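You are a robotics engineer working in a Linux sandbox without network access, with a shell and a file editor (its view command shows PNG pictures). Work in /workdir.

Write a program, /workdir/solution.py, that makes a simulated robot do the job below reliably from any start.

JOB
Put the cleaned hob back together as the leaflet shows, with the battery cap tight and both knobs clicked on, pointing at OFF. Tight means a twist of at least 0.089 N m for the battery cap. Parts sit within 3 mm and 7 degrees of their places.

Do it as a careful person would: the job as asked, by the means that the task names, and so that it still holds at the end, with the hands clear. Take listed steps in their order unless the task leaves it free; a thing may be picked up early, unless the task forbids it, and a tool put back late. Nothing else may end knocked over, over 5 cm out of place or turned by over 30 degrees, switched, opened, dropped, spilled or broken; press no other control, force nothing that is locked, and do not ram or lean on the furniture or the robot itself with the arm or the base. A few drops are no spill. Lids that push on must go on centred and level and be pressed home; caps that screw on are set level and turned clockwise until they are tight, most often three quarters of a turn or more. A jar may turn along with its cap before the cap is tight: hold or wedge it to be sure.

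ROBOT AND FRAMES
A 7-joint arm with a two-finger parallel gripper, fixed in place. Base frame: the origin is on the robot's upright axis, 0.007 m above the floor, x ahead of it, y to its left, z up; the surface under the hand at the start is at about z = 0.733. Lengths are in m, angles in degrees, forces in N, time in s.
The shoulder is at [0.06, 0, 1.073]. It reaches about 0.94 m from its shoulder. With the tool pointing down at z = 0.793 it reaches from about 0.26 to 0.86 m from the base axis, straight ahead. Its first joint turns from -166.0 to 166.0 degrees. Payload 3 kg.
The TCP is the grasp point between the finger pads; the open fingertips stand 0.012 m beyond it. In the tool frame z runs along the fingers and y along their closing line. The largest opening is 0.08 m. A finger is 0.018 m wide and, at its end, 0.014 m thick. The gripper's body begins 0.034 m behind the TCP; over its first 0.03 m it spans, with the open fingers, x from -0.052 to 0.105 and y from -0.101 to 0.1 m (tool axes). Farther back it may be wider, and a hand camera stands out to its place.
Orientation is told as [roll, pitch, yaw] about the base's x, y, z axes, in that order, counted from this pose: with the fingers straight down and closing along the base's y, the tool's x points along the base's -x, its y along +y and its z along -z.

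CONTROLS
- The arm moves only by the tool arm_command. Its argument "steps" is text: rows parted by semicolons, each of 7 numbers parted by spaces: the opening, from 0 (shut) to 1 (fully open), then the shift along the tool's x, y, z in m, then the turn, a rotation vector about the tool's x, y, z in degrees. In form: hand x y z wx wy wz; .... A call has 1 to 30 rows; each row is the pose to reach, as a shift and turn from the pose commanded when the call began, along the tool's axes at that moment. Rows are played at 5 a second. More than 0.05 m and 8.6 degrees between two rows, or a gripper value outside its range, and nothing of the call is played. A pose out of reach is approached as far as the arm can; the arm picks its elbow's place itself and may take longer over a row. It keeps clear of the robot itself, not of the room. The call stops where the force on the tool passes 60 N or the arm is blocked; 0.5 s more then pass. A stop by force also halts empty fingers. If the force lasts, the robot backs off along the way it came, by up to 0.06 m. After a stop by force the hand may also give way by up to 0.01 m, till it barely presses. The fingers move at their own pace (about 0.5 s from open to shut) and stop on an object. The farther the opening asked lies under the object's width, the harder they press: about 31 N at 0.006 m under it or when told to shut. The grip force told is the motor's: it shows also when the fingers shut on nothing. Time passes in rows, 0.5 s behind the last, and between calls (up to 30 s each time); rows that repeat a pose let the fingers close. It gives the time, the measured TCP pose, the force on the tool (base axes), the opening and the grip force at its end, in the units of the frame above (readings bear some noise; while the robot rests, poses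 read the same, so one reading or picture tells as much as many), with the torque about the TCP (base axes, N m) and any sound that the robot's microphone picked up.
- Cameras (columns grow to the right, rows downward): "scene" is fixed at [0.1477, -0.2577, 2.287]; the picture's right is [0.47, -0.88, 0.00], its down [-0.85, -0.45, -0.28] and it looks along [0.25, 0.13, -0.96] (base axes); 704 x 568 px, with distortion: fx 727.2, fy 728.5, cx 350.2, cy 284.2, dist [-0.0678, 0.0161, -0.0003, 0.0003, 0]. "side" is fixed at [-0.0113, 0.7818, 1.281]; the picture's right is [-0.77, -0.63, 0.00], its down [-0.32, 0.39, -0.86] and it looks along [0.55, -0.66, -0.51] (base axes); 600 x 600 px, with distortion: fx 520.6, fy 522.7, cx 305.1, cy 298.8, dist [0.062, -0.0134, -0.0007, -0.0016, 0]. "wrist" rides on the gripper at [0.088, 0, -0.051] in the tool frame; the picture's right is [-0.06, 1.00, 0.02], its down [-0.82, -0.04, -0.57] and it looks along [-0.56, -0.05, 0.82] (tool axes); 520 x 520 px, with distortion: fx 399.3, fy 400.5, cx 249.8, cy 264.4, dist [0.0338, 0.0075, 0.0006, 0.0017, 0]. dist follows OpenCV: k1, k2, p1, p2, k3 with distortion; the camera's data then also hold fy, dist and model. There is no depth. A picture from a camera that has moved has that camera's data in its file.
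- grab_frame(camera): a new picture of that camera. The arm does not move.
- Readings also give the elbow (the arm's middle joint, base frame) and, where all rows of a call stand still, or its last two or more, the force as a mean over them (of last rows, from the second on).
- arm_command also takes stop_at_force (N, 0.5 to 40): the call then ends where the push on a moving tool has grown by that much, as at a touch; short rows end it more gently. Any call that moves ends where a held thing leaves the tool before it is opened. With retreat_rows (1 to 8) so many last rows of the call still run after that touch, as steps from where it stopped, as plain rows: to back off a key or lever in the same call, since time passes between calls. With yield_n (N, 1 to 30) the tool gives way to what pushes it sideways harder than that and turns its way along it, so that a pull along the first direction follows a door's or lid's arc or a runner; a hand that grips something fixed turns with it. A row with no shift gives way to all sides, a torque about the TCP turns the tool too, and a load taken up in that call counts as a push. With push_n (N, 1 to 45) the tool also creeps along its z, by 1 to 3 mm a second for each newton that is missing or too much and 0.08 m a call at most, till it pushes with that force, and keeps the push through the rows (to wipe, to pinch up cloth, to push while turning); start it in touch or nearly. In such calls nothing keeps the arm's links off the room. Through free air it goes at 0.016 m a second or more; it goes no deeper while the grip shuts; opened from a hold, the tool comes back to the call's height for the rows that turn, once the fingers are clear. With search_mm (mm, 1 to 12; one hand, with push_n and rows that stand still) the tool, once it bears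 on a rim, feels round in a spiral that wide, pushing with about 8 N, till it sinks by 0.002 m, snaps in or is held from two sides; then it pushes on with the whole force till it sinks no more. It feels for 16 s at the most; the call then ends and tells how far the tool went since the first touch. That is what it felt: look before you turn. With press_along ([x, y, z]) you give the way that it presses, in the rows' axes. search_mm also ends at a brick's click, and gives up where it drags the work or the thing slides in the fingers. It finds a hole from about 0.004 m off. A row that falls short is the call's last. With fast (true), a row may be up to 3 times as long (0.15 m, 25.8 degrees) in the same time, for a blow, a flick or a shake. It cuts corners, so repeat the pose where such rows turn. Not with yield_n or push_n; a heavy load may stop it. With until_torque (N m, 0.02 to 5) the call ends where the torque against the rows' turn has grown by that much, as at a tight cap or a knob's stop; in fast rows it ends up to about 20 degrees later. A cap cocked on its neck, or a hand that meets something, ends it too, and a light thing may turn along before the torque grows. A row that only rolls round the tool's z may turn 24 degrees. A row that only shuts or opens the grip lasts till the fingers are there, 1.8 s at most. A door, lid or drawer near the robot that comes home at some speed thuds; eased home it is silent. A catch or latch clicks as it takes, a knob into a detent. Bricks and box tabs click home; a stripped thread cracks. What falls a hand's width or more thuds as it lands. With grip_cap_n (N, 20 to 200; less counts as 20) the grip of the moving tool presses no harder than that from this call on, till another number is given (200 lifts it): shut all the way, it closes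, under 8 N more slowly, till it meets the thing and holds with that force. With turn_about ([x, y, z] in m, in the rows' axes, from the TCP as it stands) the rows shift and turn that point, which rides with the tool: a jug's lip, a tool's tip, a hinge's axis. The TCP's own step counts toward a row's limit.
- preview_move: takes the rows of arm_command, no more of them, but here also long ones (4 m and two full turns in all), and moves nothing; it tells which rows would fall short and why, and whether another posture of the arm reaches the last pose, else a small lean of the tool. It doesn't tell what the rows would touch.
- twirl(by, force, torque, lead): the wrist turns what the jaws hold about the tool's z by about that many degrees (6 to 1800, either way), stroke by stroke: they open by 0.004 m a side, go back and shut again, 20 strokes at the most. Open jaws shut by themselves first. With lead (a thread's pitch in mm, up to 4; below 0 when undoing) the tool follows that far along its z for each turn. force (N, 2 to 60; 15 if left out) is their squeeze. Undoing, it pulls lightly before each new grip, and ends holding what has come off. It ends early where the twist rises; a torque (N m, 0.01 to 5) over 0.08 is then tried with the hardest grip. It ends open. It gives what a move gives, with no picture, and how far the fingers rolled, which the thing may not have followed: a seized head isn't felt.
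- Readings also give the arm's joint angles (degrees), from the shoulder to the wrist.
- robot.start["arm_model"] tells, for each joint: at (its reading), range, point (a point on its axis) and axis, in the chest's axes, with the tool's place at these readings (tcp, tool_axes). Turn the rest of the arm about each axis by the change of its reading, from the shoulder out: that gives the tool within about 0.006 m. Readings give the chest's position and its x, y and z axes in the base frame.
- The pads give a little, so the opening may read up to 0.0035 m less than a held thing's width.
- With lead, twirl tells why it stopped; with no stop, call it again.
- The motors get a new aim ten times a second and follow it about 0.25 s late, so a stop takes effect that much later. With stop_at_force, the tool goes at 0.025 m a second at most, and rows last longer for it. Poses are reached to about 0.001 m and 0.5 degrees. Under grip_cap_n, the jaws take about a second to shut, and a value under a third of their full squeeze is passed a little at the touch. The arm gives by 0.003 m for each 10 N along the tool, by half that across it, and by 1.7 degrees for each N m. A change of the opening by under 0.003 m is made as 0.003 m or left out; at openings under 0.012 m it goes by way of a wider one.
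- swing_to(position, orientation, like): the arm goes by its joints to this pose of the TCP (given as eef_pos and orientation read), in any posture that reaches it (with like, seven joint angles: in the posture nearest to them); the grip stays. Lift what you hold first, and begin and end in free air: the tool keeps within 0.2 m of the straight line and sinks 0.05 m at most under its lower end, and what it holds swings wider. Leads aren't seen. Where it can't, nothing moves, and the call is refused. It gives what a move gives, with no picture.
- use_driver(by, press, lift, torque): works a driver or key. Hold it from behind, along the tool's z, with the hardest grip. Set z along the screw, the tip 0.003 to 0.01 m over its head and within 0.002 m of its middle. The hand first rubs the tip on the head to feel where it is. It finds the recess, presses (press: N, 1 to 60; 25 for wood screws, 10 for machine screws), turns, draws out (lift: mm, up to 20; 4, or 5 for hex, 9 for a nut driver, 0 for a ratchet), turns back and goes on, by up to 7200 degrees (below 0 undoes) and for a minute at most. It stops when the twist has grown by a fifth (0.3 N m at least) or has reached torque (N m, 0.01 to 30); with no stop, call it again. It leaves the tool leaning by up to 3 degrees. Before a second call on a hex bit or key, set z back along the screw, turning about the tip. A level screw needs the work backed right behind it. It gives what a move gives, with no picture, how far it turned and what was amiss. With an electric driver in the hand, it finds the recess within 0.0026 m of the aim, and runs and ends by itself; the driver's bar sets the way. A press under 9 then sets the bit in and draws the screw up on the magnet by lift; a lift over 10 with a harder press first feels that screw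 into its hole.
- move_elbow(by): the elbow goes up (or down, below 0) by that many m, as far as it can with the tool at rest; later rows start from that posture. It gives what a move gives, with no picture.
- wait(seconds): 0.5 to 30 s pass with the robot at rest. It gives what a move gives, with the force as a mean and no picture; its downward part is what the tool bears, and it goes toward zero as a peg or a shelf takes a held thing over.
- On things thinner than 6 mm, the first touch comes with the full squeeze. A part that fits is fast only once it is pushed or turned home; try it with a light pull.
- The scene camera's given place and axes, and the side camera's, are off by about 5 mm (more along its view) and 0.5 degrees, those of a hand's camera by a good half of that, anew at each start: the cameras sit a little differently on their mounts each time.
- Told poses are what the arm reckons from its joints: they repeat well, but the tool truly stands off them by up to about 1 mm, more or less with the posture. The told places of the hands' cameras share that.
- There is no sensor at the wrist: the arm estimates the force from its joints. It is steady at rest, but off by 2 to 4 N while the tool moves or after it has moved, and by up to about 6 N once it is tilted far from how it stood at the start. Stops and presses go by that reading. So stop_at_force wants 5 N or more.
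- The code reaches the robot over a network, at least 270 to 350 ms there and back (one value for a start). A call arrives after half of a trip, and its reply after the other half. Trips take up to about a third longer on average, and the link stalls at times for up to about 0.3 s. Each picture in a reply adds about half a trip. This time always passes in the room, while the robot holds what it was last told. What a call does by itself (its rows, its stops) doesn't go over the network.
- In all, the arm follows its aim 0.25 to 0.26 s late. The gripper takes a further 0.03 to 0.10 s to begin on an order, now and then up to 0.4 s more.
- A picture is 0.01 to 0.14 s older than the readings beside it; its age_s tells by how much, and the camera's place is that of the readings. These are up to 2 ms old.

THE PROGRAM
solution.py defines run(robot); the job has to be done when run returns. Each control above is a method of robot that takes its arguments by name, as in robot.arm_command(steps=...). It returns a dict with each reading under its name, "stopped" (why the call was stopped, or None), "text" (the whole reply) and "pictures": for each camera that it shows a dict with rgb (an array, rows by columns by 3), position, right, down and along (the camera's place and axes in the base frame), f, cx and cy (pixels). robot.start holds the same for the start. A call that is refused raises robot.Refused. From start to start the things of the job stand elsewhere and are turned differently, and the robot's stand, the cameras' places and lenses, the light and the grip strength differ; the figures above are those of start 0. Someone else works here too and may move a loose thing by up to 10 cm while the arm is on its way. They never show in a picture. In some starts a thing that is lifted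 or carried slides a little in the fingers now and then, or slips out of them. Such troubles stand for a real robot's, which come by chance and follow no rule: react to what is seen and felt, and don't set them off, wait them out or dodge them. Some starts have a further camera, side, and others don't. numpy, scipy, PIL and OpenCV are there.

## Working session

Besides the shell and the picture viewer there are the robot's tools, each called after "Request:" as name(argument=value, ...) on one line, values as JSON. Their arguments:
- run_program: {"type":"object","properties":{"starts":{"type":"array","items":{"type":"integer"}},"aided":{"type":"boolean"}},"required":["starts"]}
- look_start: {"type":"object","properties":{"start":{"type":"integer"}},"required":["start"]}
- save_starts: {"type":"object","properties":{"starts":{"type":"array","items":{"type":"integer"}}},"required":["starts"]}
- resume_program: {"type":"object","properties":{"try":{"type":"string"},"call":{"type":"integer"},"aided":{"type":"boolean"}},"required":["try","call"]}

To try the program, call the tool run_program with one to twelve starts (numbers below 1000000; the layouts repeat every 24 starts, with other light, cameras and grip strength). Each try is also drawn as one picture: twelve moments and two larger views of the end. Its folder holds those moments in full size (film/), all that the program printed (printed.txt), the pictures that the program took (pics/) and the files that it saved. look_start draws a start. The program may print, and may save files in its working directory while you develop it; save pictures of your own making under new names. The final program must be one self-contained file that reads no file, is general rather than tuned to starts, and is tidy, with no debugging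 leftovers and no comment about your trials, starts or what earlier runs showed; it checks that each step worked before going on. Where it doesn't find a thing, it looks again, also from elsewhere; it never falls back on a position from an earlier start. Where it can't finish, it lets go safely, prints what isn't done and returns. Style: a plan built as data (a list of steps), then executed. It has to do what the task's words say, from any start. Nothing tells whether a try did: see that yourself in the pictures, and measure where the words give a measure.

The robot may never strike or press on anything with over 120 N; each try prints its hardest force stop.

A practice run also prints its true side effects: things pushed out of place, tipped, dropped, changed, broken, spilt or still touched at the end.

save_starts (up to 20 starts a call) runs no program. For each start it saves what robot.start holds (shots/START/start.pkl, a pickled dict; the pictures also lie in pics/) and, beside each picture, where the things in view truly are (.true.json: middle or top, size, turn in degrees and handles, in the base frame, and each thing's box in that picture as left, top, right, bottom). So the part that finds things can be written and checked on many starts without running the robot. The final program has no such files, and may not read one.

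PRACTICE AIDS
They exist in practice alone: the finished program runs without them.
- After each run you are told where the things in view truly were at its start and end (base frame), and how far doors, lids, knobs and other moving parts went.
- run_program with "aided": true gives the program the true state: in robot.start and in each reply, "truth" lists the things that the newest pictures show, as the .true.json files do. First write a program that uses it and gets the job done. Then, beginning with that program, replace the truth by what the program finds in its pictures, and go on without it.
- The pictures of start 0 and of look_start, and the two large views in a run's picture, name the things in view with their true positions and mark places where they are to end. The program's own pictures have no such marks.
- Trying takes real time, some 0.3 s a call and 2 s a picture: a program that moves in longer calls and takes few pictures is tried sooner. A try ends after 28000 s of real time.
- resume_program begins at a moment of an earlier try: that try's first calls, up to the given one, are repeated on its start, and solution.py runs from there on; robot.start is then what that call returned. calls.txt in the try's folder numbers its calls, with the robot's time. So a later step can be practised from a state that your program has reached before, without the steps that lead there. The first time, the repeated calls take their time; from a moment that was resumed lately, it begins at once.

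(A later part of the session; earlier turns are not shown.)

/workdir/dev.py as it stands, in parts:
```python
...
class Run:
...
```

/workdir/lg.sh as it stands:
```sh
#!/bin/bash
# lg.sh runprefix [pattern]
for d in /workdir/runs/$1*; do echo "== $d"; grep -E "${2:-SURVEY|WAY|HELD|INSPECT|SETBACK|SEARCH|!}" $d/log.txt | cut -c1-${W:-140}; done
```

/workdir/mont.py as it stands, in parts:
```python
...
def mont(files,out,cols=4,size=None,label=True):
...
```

Request:
run_program(starts=[120,122,125,130,132,134])

```text
start 120: the program ran to its end; ended at 797 s after 325 calls; force stops 0; side effects: none; picture: runs/037_start120/film.png
truly, at the start (base frame, m): demonstration hob middle [0.466, -0.042, 0.779], turned -80.0 degrees; wide-holed drip bowl middle [0.595, 0.273, 0.74], turned -55.0 degrees; large burner head middle [0.803, 0.366, 0.742], turned 24.0 degrees; large flame ring middle [0.594, 0.41, 0.739], turned 96.0 degrees; large burner cap middle [0.667, -0.604, 0.74], turned 71.0 degrees; pan support middle [0.364, 0.266, 0.761], turned -87.0 degrees; narrow-holed drip bowl middle [0.594, -0.41, 0.74], turned -70.0 degrees; small burner head middle [0.758, -0.34, 0.742], turned 58.0 degrees; small flame ring middle [0.708, 0.136, 0.739], turned 131.0 degrees; small burner cap middle [0.761, -0.406, 0.74], turned -43.0 degrees; pan support middle [0.392, -0.379, 0.761], turned -87.0 degrees; spark battery middle [0.375, -0.53, 0.757], turned 95.0 degrees; gas knob middle [0.308, 0.47, 0.746], turned -35.0 degrees; gas knob middle [0.495, 0.45, 0.746], turned -23.0 degrees; battery cap middle [0.489, -0.537, 0.745], turned 7.0 degrees
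truly, at the end (base frame, m): demonstration hob middle [0.466, -0.042, 0.779], turned -80.0 degrees; wide-holed drip bowl middle [0.595, 0.273, 0.74], turned -55.0 degrees; large burner head middle [0.803, 0.366, 0.742], turned 24.0 degrees; large flame ring middle [0.594, 0.41, 0.739], turned 96.0 degrees; large burner cap middle [0.667, -0.604, 0.74], turned 71.0 degrees; pan support middle [0.364, 0.266, 0.761], turned -87.0 degrees; narrow-holed drip bowl middle [0.594, -0.41, 0.74], turned -70.0 degrees; small burner head middle [0.758, -0.34, 0.742], turned 58.0 degrees; small flame ring middle [0.708, 0.136, 0.739], turned 131.0 degrees; small burner cap middle [0.761, -0.407, 0.74], turned -43.0 degrees; pan support middle [0.392, -0.379, 0.761], turned -87.0 degrees; spark battery middle [0.366, -0.061, 0.795], turned -178.0 degrees; gas knob middle [0.348, 0.037, 0.815], turned -79.0 degrees; gas knob middle [0.443, 0.482, 0.745], turned 162.0 degrees; battery cap middle [0.366, -0.06, 0.816], turned 100.0 degrees
battery True
battery cap True
knob True
topple the arm stopped: stopped in row 19: the arm was blocked; the commanded pose is now the measured one

start 122: the program ran to its end; ended at 978 s after 362 calls; force stops 0; side effects: none; picture: runs/037_start122/film.png
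truly, at the start (base frame, m): demonstration hob middle [0.547, 0.019, 0.787], turned -1.0 degrees; wide-holed drip bowl middle [0.6, -0.365, 0.747], turned -103.0 degrees; large burner head middle [0.724, 0.571, 0.749], turned -2.0 degrees; large flame ring middle [0.837, -0.392, 0.746], turned 161.0 degrees; large burner cap middle [0.723, -0.197, 0.747], turned 96.0 degrees; pan support middle [0.386, 0.347, 0.768], turned -110.0 degrees; narrow-holed drip bowl middle [0.577, 0.25, 0.747], turned -61.0 degrees; small burner head middle [0.623, 0.448, 0.749], turned -70.0 degrees; small flame ring middle [0.722, 0.361, 0.746], turned 3.0 degrees; small burner cap middle [0.524, 0.567, 0.747], turned -81.0 degrees; pan support middle [0.428, -0.38, 0.768], turned 84.0 degrees; spark battery middle [0.411, -0.539, 0.764], turned 145.0 degrees; gas knob middle [0.529, 0.448, 0.753], turned 89.0 degrees; gas knob middle [0.541, -0.559, 0.753], turned 125.0 degrees; battery cap middle [0.683, -0.534, 0.752], turned 142.0 degrees
truly, at the end (base frame, m): demonstration hob middle [0.545, 0.017, 0.787], turned 0.0 degrees; wide-holed drip bowl middle [0.6, -0.365, 0.747], turned -103.0 degrees; large burner head middle [0.724, 0.571, 0.749], turned -2.0 degrees; large flame ring middle [0.837, -0.392, 0.746], turned 161.0 degrees; large burner cap middle [0.723, -0.197, 0.747], turned 96.0 degrees; pan support middle [0.386, 0.347, 0.768], turned -110.0 degrees; narrow-holed drip bowl middle [0.577, 0.25, 0.747], turned -61.0 degrees; small burner head middle [0.623, 0.448, 0.749], turned -70.0 degrees; small flame ring middle [0.722, 0.361, 0.746], turned 3.0 degrees; small burner cap middle [0.523, 0.567, 0.747], turned -81.0 degrees; pan support middle [0.428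, -0.38, 0.768], turned 84.0 degrees; spark battery middle [0.545, -0.087, 0.803], turned -149.0 degrees; gas knob middle [0.444, -0.087, 0.822], turned 3.0 degrees; gas knob middle [0.541, -0.559, 0.753], turned 125.0 degrees; battery cap middle [0.535, -0.309, 0.752], turned 3.0 degrees
battery True
Setback: the hand can't get at the battery cap.
Setback: the hand can't get at the battery cap.
Setback: the hand can't get at the battery cap.
Setback: the hand can't get at the battery cap.
battery cap False
knob True
topple the arm stopped: stopped in row 22: the arm was blocked (hand on something outside); the commanded pose is now the measured one

start 125: the program ran to its end; ended at 947 s after 364 calls; force stops 0; side effects: none; picture: runs/037_start125/film.png
truly, at the start (base frame, m): demonstration hob middle [0.485, 0.046, 0.792], turned -90.0 degrees; wide-holed drip bowl middle [0.612, 0.382, 0.753], turned -101.0 degrees; large burner head middle [0.723, 0.545, 0.755], turned -40.0 degrees; large flame ring middle [0.719, 0.217, 0.752], turned -24.0 degrees; large burner cap middle [0.688, 0.11, 0.753], turned 140.0 degrees; pan support middle [0.42, 0.434, 0.774], turned -96.0 degrees; narrow-holed drip bowl middle [0.543, -0.375, 0.753], turned -95.0 degrees; small burner head middle [0.773, 0.335, 0.755], turned -113.0 degrees; small flame ring middle [0.708, -0.164, 0.752], turned 117.0 degrees; small burner cap middle [0.65, -0.431, 0.753], turned -150.0 degrees; pan support middle [0.348, -0.294, 0.774], turned -96.0 degrees; spark battery middle [0.479, -0.46, 0.77], turned 117.0 degrees; gas knob middle [0.56, -0.532, 0.759], turned -172.0 degrees; gas knob middle [0.546, 0.577, 0.759], turned -24.0 degrees; battery cap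 middle [0.374, 0.587, 0.758], turned -29.0 degrees
truly, at the end (base frame, m): demonstration hob middle [0.485, 0.046, 0.792], turned -90.0 degrees; wide-holed drip bowl middle [0.612, 0.382, 0.753], turned -101.0 degrees; large burner head middle [0.723, 0.545, 0.755], turned -40.0 degrees; large flame ring middle [0.719, 0.217, 0.752], turned -24.0 degrees; large burner cap middle [0.688, 0.11, 0.753], turned 140.0 degrees; pan support middle [0.42, 0.434, 0.774], turned -96.0 degrees; narrow-holed drip bowl middle [0.543, -0.375, 0.753], turned -95.0 degrees; small burner head middle [0.772, 0.335, 0.755], turned -113.0 degrees; small flame ring middle [0.708, -0.164, 0.752], turned 117.0 degrees; small burner cap middle [0.65, -0.431, 0.753], turned -150.0 degrees; pan support middle [0.348, -0.294, 0.774], turned -96.0 degrees; spark battery middle [0.383, 0.046, 0.808], turned -122.0 degrees; gas knob middle [0.66, -0.327, 0.758], turned -106.0 degrees; gas knob middle [0.382, 0.145, 0.828], turned -92.0 degrees; battery cap middle [0.39, 0.203, 0.824], turned 169.0 degrees
battery True
battery cap False
knob True
topple the arm stopped: out of reach

start 130: the program ran to its end; ended at 843 s after 323 calls; force stops 0; side effects: none; picture: runs/037_start130/film.png
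truly, at the start (base frame, m): demonstration hob middle [0.467, -0.057, 0.792], turned -92.0 degrees; wide-holed drip bowl middle [0.638, 0.27, 0.75], turned -165.0 degrees; large burner head middle [0.642, -0.555, 0.753], turned -138.0 degrees; large flame ring middle [0.698, -0.283, 0.749], turned -170.0 degrees; large burner cap middle [0.727, 0.047, 0.751], turned -167.0 degrees; pan support middle [0.399, 0.279, 0.773], turned -93.0 degrees; narrow-holed drip bowl middle [0.612, -0.401, 0.75], turned -75.0 degrees; small burner head middle [0.616, 0.544, 0.753], turned -9.0 degrees; small flame ring middle [0.678, -0.124, 0.749], turned 120.0 degrees; small burner cap middle [0.831, -0.389, 0.751], turned 80.0 degrees; pan support middle [0.43, -0.405, 0.773], turned -95.0 degrees; spark battery middle [0.298, -0.419, 0.769], turned 61.0 degrees; gas knob middle [0.41, 0.507, 0.756], turned -109.0 degrees; gas knob middle [0.467, -0.63, 0.756], turned -143.0 degrees; battery cap middle [0.524, 0.364, 0.755], turned -72.0 degrees
truly, at the end (base frame, m): demonstration hob middle [0.467, -0.057, 0.792], turned -92.0 degrees; wide-holed drip bowl middle [0.638, 0.27, 0.75], turned -165.0 degrees; large burner head middle [0.642, -0.555, 0.753], turned -138.0 degrees; large flame ring middle [0.698, -0.283, 0.749], turned -170.0 degrees; large burner cap middle [0.727, 0.047, 0.751], turned -167.0 degrees; pan support middle [0.399, 0.279, 0.773], turned -93.0 degrees; narrow-holed drip bowl middle [0.612, -0.401, 0.75], turned -75.0 degrees; small burner head middle [0.616, 0.544, 0.753], turned -9.0 degrees; small flame ring middle [0.678, -0.124, 0.749], turned 120.0 degrees; small burner cap middle [0.831, -0.389, 0.751], turned 80.0 degrees; pan support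 middle [0.43, -0.405, 0.773], turned -95.0 degrees; spark battery middle [0.36, -0.052, 0.809], turned 146.0 degrees; gas knob middle [0.364, 0.053, 0.83], turned -96.0 degrees; gas knob middle [0.466, -0.628, 0.756], turned -141.0 degrees; battery cap middle [0.359, -0.052, 0.832], turned 132.0 degrees; hob leaflet middle [0.911, -0.022, 0.878], turned -91.0 degrees
battery True
battery cap True
topple the arm stopped: out of reach
Setback: the knob is no longer where it was.
knob True
topple the arm stopped: stopped in row 1: the arm was blocked (hand on something outside); the commanded pose is now the measured one

start 132: the program ran to its end; ended at 737 s after 288 calls; force stops 0; side effects: none; picture: runs/037_start132/film.png
truly, at the start (base frame, m): demonstration hob middle [0.464, 0.075, 0.796], turned -103.0 degrees; wide-holed drip bowl middle [0.578, 0.433, 0.756], turned -118.0 degrees; large burner head middle [0.723, 0.171, 0.759], turned -153.0 degrees; large flame ring middle [0.65, 0.629, 0.755], turned 151.0 degrees; large burner cap middle [0.728, 0.006, 0.757], turned 167.0 degrees; pan support middle [0.401, 0.46, 0.778], turned -106.0 degrees; narrow-holed drip bowl middle [0.821, -0.266, 0.756], turned -106.0 degrees; small burner head middle [0.674, 0.555, 0.759], turned -159.0 degrees; small flame ring middle [0.657, -0.417, 0.755], turned 17.0 degrees; small burner cap middle [0.563, -0.339, 0.757], turned 172.0 degrees; pan support middle [0.398, -0.3, 0.778], turned -87.0 degrees; spark battery middle [0.497, -0.409, 0.774], turned -52.0 degrees; gas knob middle [0.368, 0.598, 0.762], turned -54.0 degrees; gas knob middle [0.555, 0.549, 0.762], turned 30.0 degrees; battery cap middle [0.774, -0.101, 0.761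], turned 47.0 degrees
truly, at the end (base frame, m): demonstration hob middle [0.464, 0.075, 0.796], turned -103.0 degrees; wide-holed drip bowl middle [0.578, 0.433, 0.756], turned -118.0 degrees; large burner head middle [0.723, 0.171, 0.759], turned -153.0 degrees; large flame ring middle [0.65, 0.629, 0.755], turned 151.0 degrees; large burner cap middle [0.728, 0.006, 0.757], turned 167.0 degrees; pan support middle [0.401, 0.46, 0.778], turned -106.0 degrees; narrow-holed drip bowl middle [0.821, -0.266, 0.756], turned -106.0 degrees; small burner head middle [0.405, 0.253, 0.826], turned 16.0 degrees; small flame ring middle [0.657, -0.417, 0.755], turned 17.0 degrees; small burner cap middle [0.563, -0.339, 0.757], turned 172.0 degrees; pan support middle [0.45, -0.3, 0.778], turned -86.0 degrees; spark battery middle [0.363, 0.097, 0.812], turned 86.0 degrees; gas knob middle [0.385, 0.196, 0.832], turned -105.0 degrees; gas knob middle [0.679, -0.123, 0.761], turned -92.0 degrees; battery cap middle [0.363, 0.098, 0.834], turned -58.0 degrees
topple the fingers met something beside the battery
battery True
battery cap True
knob True

start 134: the program ran to its end; ended at 872 s after 319 calls; force stops 0; side effects: none; picture: runs/037_start134/film.png
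truly, at the start (base frame, m): demonstration hob middle [0.416, -0.046, 0.794], turned -97.0 degrees; wide-holed drip bowl middle [0.601, 0.295, 0.753], turned -122.0 degrees; large burner head middle [0.798, 0.26, 0.756], turned -1.0 degrees; large flame ring middle [0.812, 0.394, 0.752], turned -18.0 degrees; large burner cap middle [0.632, -0.269, 0.754], turned 64.0 degrees; pan support middle [0.425, 0.31, 0.775], turned -4.0 degrees; narrow-holed drip bowl middle [0.712, -0.518, 0.753], turned -101.0 degrees; small burner head middle [0.665, -0.149, 0.756], turned 134.0 degrees; small flame ring middle [0.71, 0.327, 0.752], turned -130.0 degrees; small burner cap middle [0.59, -0.473, 0.754], turned 19.0 degrees; pan support middle [0.354, -0.384, 0.775], turned -11.0 degrees; spark battery middle [0.403, -0.555, 0.771], turned 9.0 degrees; gas knob middle [0.554, 0.444, 0.759], turned 23.0 degrees; gas knob middle [0.495, -0.466, 0.759], turned -113.0 degrees; battery cap middle [0.622, 0.439, 0.758], turned -167.0 degrees
truly, at the end (base frame, m): demonstration hob middle [0.417, -0.046, 0.794], turned -97.0 degrees; wide-holed drip bowl middle [0.601, 0.295, 0.753], turned -122.0 degrees; large burner head middle [0.798, 0.26, 0.756], turned -1.0 degrees; large flame ring middle [0.812, 0.394, 0.752], turned -18.0 degrees; large burner cap middle [0.632, -0.269, 0.754], turned 64.0 degrees; pan support middle [0.425, 0.31, 0.775], turned -4.0 degrees; narrow-holed drip bowl middle [0.712, -0.518, 0.753], turned -101.0 degrees; small burner head middle [0.291, -0.209, 0.824], turned -104.0 degrees; small flame ring middle [0.71, 0.327, 0.752], turned -130.0 degrees; small burner cap middle [0.59, -0.473, 0.754], turned 19.0 degrees; pan support middle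 [0.354, -0.384, 0.775], turned -11.0 degrees; spark battery middle [0.312, -0.033, 0.81], turned 55.0 degrees; gas knob middle [0.554, 0.444, 0.759], turned 23.0 degrees; gas knob middle [0.606, 0.077, 0.758], turned -79.0 degrees; battery cap middle [0.312, -0.033, 0.833], turned 92.0 degrees
battery True
topple the battery cap is no longer where it was
battery cap True
Setback: the hand can't get at the knob.
Setback: the hand can't get at the knob.
Setback: the hand can't get at the knob.
Setback: the hand can't get at the knob.
knob False
```

```bash
cd /workdir && W=150 ./lg.sh 037 "TOPPLE|WAY.*(battery|knob)|SEARCH.*(battery|knob)|SETBACK" | sed 's/cpu [0-9.]*//; s/  */ /g' | uniq | awk '!/SETBACK in pinch the hand can/' | cut -c1-125 | head -150
```

```text
== /workdir/runs/037_start120
[55] WAY battery [ 375.1 -531.5 733.4] cost 6 width 14 lean 10>10 twist 44->42 slack 156 [ 168. -100. 0.] 
[68] TOPPLE battery [702. 12. 788.1] 54.99999999999997 104.01922899156675
[82] SEARCH search_near battery [([703.0, -3.0, 740.0], 90)] 
[82] WAY battery [702.9 -3.4 740. ] cost 36 width 14 lean 50>40 twist 88->89 slack 113 [ 168. -100. 0.] 
[112] SEARCH search_near battery [([402.0, -216.0, 800.0], 0)] 
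[112] WAY battery [ 401.6 -216.2 799.6] cost 6 width 14 lean 10>10 twist 48->41 slack 134 [ 0. -108. -12.] 
[135] WAY battery cap [ 489.6 -538.9 733.4] cost 6 width 30 lean 10>10 twist 46->46 slack 83 [-168. -100. 0.] 
[149] TOPPLE battery cap [704. 2. 792.2] 77.99999999999989 104.0
[163] SEARCH search_near battery cap [([707.0, 34.0, 756.0], 179)] 
[163] WAY battery cap [706.9 33.9 755.9] cost 159 width 30 lean 50>39 twist 86->88 slack 102 [ 176.3 -108.1 15.3] 
[192] SEARCH search_near battery cap [([397.0, -227.0, 813.0], 90)] 
[192] WAY battery cap [ 396.7 -226.5 813.5] cost 26 width 30 lean 50>20 twist 86->97 slack 156 [-164.2 -99. 5.1] 
[220] SEARCH search_near battery cap [([348.0, 95.0, 800.0], 0)] 
[220] WAY battery cap [347.8 95.4 799.6] cost 17 width 30 lean 10>10 twist 47->46 slack 34 [ 0. -108. 4.6] 
[242] WAY knob [495. 450. 733.4] cost 2 width 33 lean 0>0 twist 111->132 slack 170 [ 168. -100. 0.] 
[255] TOPPLE knob [454. 482. 817.1] 95.0 130.06152390311286
[268] SEARCH search_near knob [([309.0, 471.0, 733.0], 0), ([434.0, 485.0, 751.0], 125)] 
[268] WAY knob [308.8 470.8 733.4] cost 18 width 33 lean 25>25 twist -97->-87 slack 233 [-105. -108. 3.3] 
== /workdir/runs/037_start122
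[55] WAY battery [ 410.7 -539.4 740.2] cost 6 width 14 lean 10>10 twist 47->48 slack 133 [-168. -100. 0.] 
[68] TOPPLE battery [ 570. -210. 775.2] 54.99999999999997 89.10667763978185
[81] SEARCH search_near battery [([582.0, -181.0, 747.0], 89)] 
[81] WAY battery [ 582.2 -181. 746.7] cost 31 width 14 lean 40>49 twist -89->74 slack 216 [-168. -100. 0.] 
[111] SEARCH search_near battery [([384.0, -76.0, 808.0], 0)] 
[111] WAY battery [383.5 -76.4 807.7] cost 6 width 14 lean 10>10 twist 45->39 slack 63 [ 0. -108. -12.] 
[134] WAY battery cap [ 682.8 -534.4 740.2] cost 10 width 30 lean 15>15 twist 146->43 slack 16 [-168. -100. 0.] 
[149] TOPPLE battery cap [ 570. -210. 826.] 83.0 89.10667763978185
[172] SEARCH search_near battery cap [([535.0, -309.0, 763.0], 179)] 
[172] WAY none battery cap [ 534.9 -309.3 763.2] 179
[182] SEARCH search_near battery cap [([535.0, -309.0, 763.0], 180)] 
[184] WAY none battery cap [ 534.9 -309.3 763.2] 180
[194] SEARCH search_near battery cap [([535.0, -310.0, 763.0], 179)] 
[196] WAY none battery cap [ 534.9 -309.5 763. ] 179
[206] SEARCH search_near battery cap [([535.0, -309.0, 763.0], 179)] 
[208] WAY none battery cap [ 534.8 -309.3 762.8] 179
[218] SEARCH search_near battery cap [([535.0, -310.0, 763.0], 180)] 
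[220] WAY knob [528.8 447.5 740.2] cost 3 width 33 lean 0>0 twist 46->13 slack 150 [-168. -100. 0.] 
[236] TOPPLE knob [ 570. -210. 866.4] 95.0 89.10667763978185
[249] SEARCH search_near knob [([541.0, -560.0, 740.0], 0), ([563.0, -249.0, 759.0], 125)] 
[249] WAY knob [ 563.4 -248.9 758.5] cost 124 width 36 lean 0>1 twist -68->-69 slack 231 [165.3 -89.9 19.8] 
[277] SEARCH search_near knob [([541.0, -560.0, 740.0], 0), ([705.0, -69.0, 826.0], 125)] 
[277] WAY knob [705. -69.3 826.2] cost 48 width 36 lean 50>55 twist -67->89 slack 65 [-169.1 -104.3 6.5] 
[306] SEARCH search_near knob [([541.0, -560.0, 740.0], 0), ([383.0, -78.0, 808.0], 0)] 
[306] WAY knob [382.6 -78.3 807.7] cost 1 width 33 lean 0>0 twist 85->12 slack 36 [-105. -108. 3.3] 
== /workdir/runs/037_start125
[54] WAY battery [ 479.3 -461. 746.9] cost 6 width 14 lean 10>10 twist 43->44 slack 152 [ 168. -100. 0.] 
[67] TOPPLE battery [ 678. -278. 781.9] 54.999999999999886 97.52948272189288
[80] SEARCH search_near battery [([692.0, -247.0, 753.0], 90)] 
[80] WAY battery [ 692.3 -247.4 753.5] cost 35 width 14 lean 40>50 twist -89->111 slack 96 [ 168. -100. 0.] 
[110] SEARCH search_near battery [([392.0, -112.0, 813.0], 0)] 
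[110] WAY battery [ 391.8 -112.4 813.2] cost 6 width 14 lean 10>10 twist 42->47 slack 83 [ 0. -108. -12.] 
[133] WAY battery cap [374.9 587.2 746.9] cost 6 width 30 lean 10>10 twist 43->44 slack 106 [-168. -100. 0.] 
[148] TOPPLE battery cap [ 678. -278. 807.3] 77.99999999999997 97.52948272189288
[161] SEARCH search_near battery cap [([667.0, -300.0, 769.0], 179)] 
[161] WAY battery cap [ 666.7 -299.5 768.9] cost 230 width 30 lean 0>0 twist 42->59 slack 121 [-168.1 -100.1 23.4] 
[190] SEARCH search_near battery cap [([391.0, 203.0, 835.0], 180)] 
[190] WAY battery cap [390.5 203.3 835.3] cost 233 width 30 lean 0>0 twist 19->-71 slack 92 [ 168. -100. 23.2] 
[219] SEARCH search_near battery cap [([393.0, -113.0, 835.0], 180)] 
[219] WAY battery cap [ 393.4 -112.7 835.5] cost 236 width 30 lean 0>0 twist 38->-101 slack 56 [ 168. -100. 23.3] 
[248] SEARCH search_near battery cap [([394.0, -113.0, 835.0], 180)] 
[248] WAY battery cap [ 393.5 -113. 835.3] cost 237 width 30 lean 0>0 twist -2->89 slack 56 [-168. -100.1 23.3] 
[277] SEARCH search_near battery cap [([391.0, 203.0, 835.0], 180)] 
[277] WAY knob [ 561. -533.1 746.9] cost 1 width 33 lean 0>0 twist 54->109 slack 68 [ 168. -100. 0.] 
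[292] TOPPLE knob [ 678. -278. 844.4] 95.0 97.52948272189288
[305] SEARCH search_near knob [([547.0, 577.0, 747.0], 0), ([664.0, -318.0, 765.0], 125)] 
[305] WAY knob [547.2 577.2 746.9] cost 1 width 33 lean 0>0 twist 107->66 slack 45 [-105. -108. 3.3] 
== /workdir/runs/037_start130
[54] WAY battery [ 299.6 -420.4 744.1] cost 6 width 14 lean 10>10 twist 45->49 slack 164 [ 168. -100. 0.] 
[70] TOPPLE battery [516. 474. 779.1] 54.99999999999997 92.80086206496145
[83] SEARCH search_near battery [([544.0, 447.0, 751.0], 90)] 
[83] WAY battery [543.9 447.5 750.9] cost 31 width 14 lean 40>50 twist 90->80 slack 119 [ 168. -100. 0.] 
[116] SEARCH search_near battery [([362.0, -221.0, 814.0], 0)] 
[116] WAY battery [ 361.7 -220.6 814.2] cost 6 width 14 lean 10>10 twist 46->48 slack 104 [ 0. -108. -12.] 
[139] WAY battery cap [524.9 365.8 744.1] cost 6 width 30 lean 10>10 twist 2->44 slack 171 [ 168. -100. 0.] 
[152] TOPPLE battery cap [518. 460. 799.2] 77.99999999999997 100.17983829094555
[165] SEARCH search_near battery cap [([553.0, 424.0, 759.0], 90)] 
[165] WAY battery cap [553.1 423.7 759. ] cost 26 width 30 lean 50>20 twist 94->79 slack 127 [ 170.8 -102.8 5.1] 
[196] SEARCH search_near battery cap [([360.0, -223.0, 814.0], 0)] 
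[196] WAY battery cap [ 359.7 -222.6 814.2] cost 17 width 30 lean 10>10 twist 45->48 slack 105 [ 0. -108. 4.6] 
[218] WAY knob [ 468.8 -631.2 744.1] cost 1 width 33 lean 0>0 twist 93->68 slack 48 [-168. -100. 0.] 
[252] SEARCH search_near knob [([411.0, 509.0, 744.0], 0), ([467.0, -629.0, 744.0], 0)] 
[252] WAY knob [411.2 508.5 744.1] cost 2 width 33 lean 0>0 twist 16->78 slack 180 [-105. -108. 3.3] 
[270] SEARCH search_near knob [([467.0, -629.0, 744.0], 0), ([395.0, 453.0, 744.0], 0)] 
[270] SETBACK in pinch the knob is no longer where it was
[272] WAY knob [395.4 452.9 744.1] cost 2 width 33 lean 0>0 twist -5->78 slack 233 [-105. -108. 3.3] 
== /workdir/runs/037_start132
[52] WAY battery [ 496.6 -407.1 749.3] cost 6 width 14 lean 10>10 twist 3->46 slack 169 [-168. -100. 0.] 
[61] SETBACK in pinch the fingers met something beside the battery
[63] WAY battery [ 496.9 -408.1 749.3] cost 7 width 14 lean 10>10 twist -27->49 slack 172 [ 0. -108. -12.] 
[87] WAY battery cap [774.1 -99.6 749.3] cost 6 width 30 lean 10>10 twist 43->46 slack 53 [-168. -100. 0.] 
[101] TOPPLE battery cap [ 682. -136. 798.8] 77.99999999999997 120.03332870498926
[114] SEARCH search_near battery cap [([677.0, -181.0, 764.0], 90)] 
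[114] WAY battery cap [ 676.9 -180.8 764. ] cost 26 width 30 lean 50>20 twist 88->71 slack 119 [-164.6 -98. 5.1] 
[143] SEARCH search_near battery cap [([407.0, 252.0, 816.0], 0)] 
[143] WAY battery cap [406.6 251.8 816.5] cost 17 width 30 lean 10>10 twist 41->44 slack 161 [ 0. -108. 4.6] 
[165] WAY knob [554.2 550.7 749.3] cost 1 width 33 lean 0>0 twist 161->41 slack 61 [-168. -100. 0.] 
[181] TOPPLE knob [ 682. -136. 833.] 95.0 120.21647141718975
[194] SEARCH search_near knob [([367.0, 599.0, 749.0], 0), ([683.0, -131.0, 767.0], 125)] 
[194] WAY knob [367. 599.5 749.3] cost 14 width 33 lean 0>0 twist 61->46 slack 126 [-105. -108. 3.3] 
[234] TOPPLE small burner head [ 648. -248. 953.1] 127.0 103.24727599312246
== /workdir/runs/037_start134
[55] WAY battery [ 402.2 -553.9 746.8] cost 6 width 14 lean 10>10 twist 43->43 slack 125 [-168. -100. 0.] 
[68] TOPPLE battery [676. 8. 781.8] 54.99999999999997 111.46299834474219
[81] SEARCH search_near battery [([675.0, 36.0, 754.0], 90)] 
[81] WAY battery [675.2 36.4 753.9] cost 35 width 14 lean 40>50 twist -90->80 slack 159 [ 168. -100. 0.] 
[111] SEARCH search_near battery [([298.0, -197.0, 815.0], 0)] 
[111] WAY battery [ 298.2 -197. 815.2] cost 10 width 14 lean 15>15 twist 42->1 slack 57 [ 0. -108. -12.] 
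[134] WAY battery cap [620. 439. 746.8] cost 6 width 30 lean 10>10 twist 47->43 slack 63 [ 168. -100. 0.] 
[151] SEARCH search_near battery cap [([599.0, 390.0, 747.0], 0)] 
[151] SETBACK in pinch the battery cap is no longer where it was
[153] WAY battery cap [599.4 390.4 746.8] cost 22 width 30 lean 15>15 twist 57->-4 slack 103 [ 0. -108. 4.6] 
[176] WAY knob [ 494.9 -464.3 746.8] cost 7 width 33 lean 5>5 twist 113->123 slack 156 [ 168. -100. 0.] 
[189] TOPPLE knob [676. 8. 874.9] 99.99999999999991 111.46299834474219
[212] SEARCH search_near knob [([552.0, 444.0, 747.0], 0), ([603.0, 88.0, 766.0], 125)] 
[212] WAY none knob [602.5 87.9 765.8] 125
[222] SEARCH search_near knob [([552.0, 444.0, 747.0], 0), ([602.0, 88.0, 766.0], 125)] 
[224] WAY none knob [602.4 88.1 765.8] 125
[234] SEARCH search_near knob [([552.0, 444.0, 747.0], 0), ([602.0, 88.0, 766.0], 125)] 
[236] WAY none knob [602.4 88. 765.8] 125
[246] SEARCH search_near knob [([552.0, 444.0, 747.0], 0), ([602.0, 88.0, 766.0], 125)] 
[248] WAY none knob [602.4 88.1 765.6] 125
[258] SEARCH search_near knob [([552.0, 444.0, 747.0], 0), ([602.0, 88.0, 766.0], 125)] 
[274] TOPPLE small burner head [ 662. -126. 959.3] 121.99999999999997 112.8716084761797
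```

```bash
cd /workdir && python3 - <<'EOF'
from dev import *
ims=[]
for name in ('036_start140','036_start137','036_start138','036_start141'):
    r=Run(name); L=open(r.d+'/log.txt').read()
    for k in ('large','small'):
        n=int(re.search(r'\[(\d+)\] HELD %s flame ring'%k,L)[1]); ks=sorted(i for i in r.files if i<=n)
        if name[-1] in '07':
            ims.append(cv2.imread(r.files[ks[-2]])[230:490,140:400]); ims.append(cv2.imread(r.files[ks[-1]])[260:520,140:400])
mont(ims,'v/a.png',4,380)
EOF
```

```text
(no output)
```

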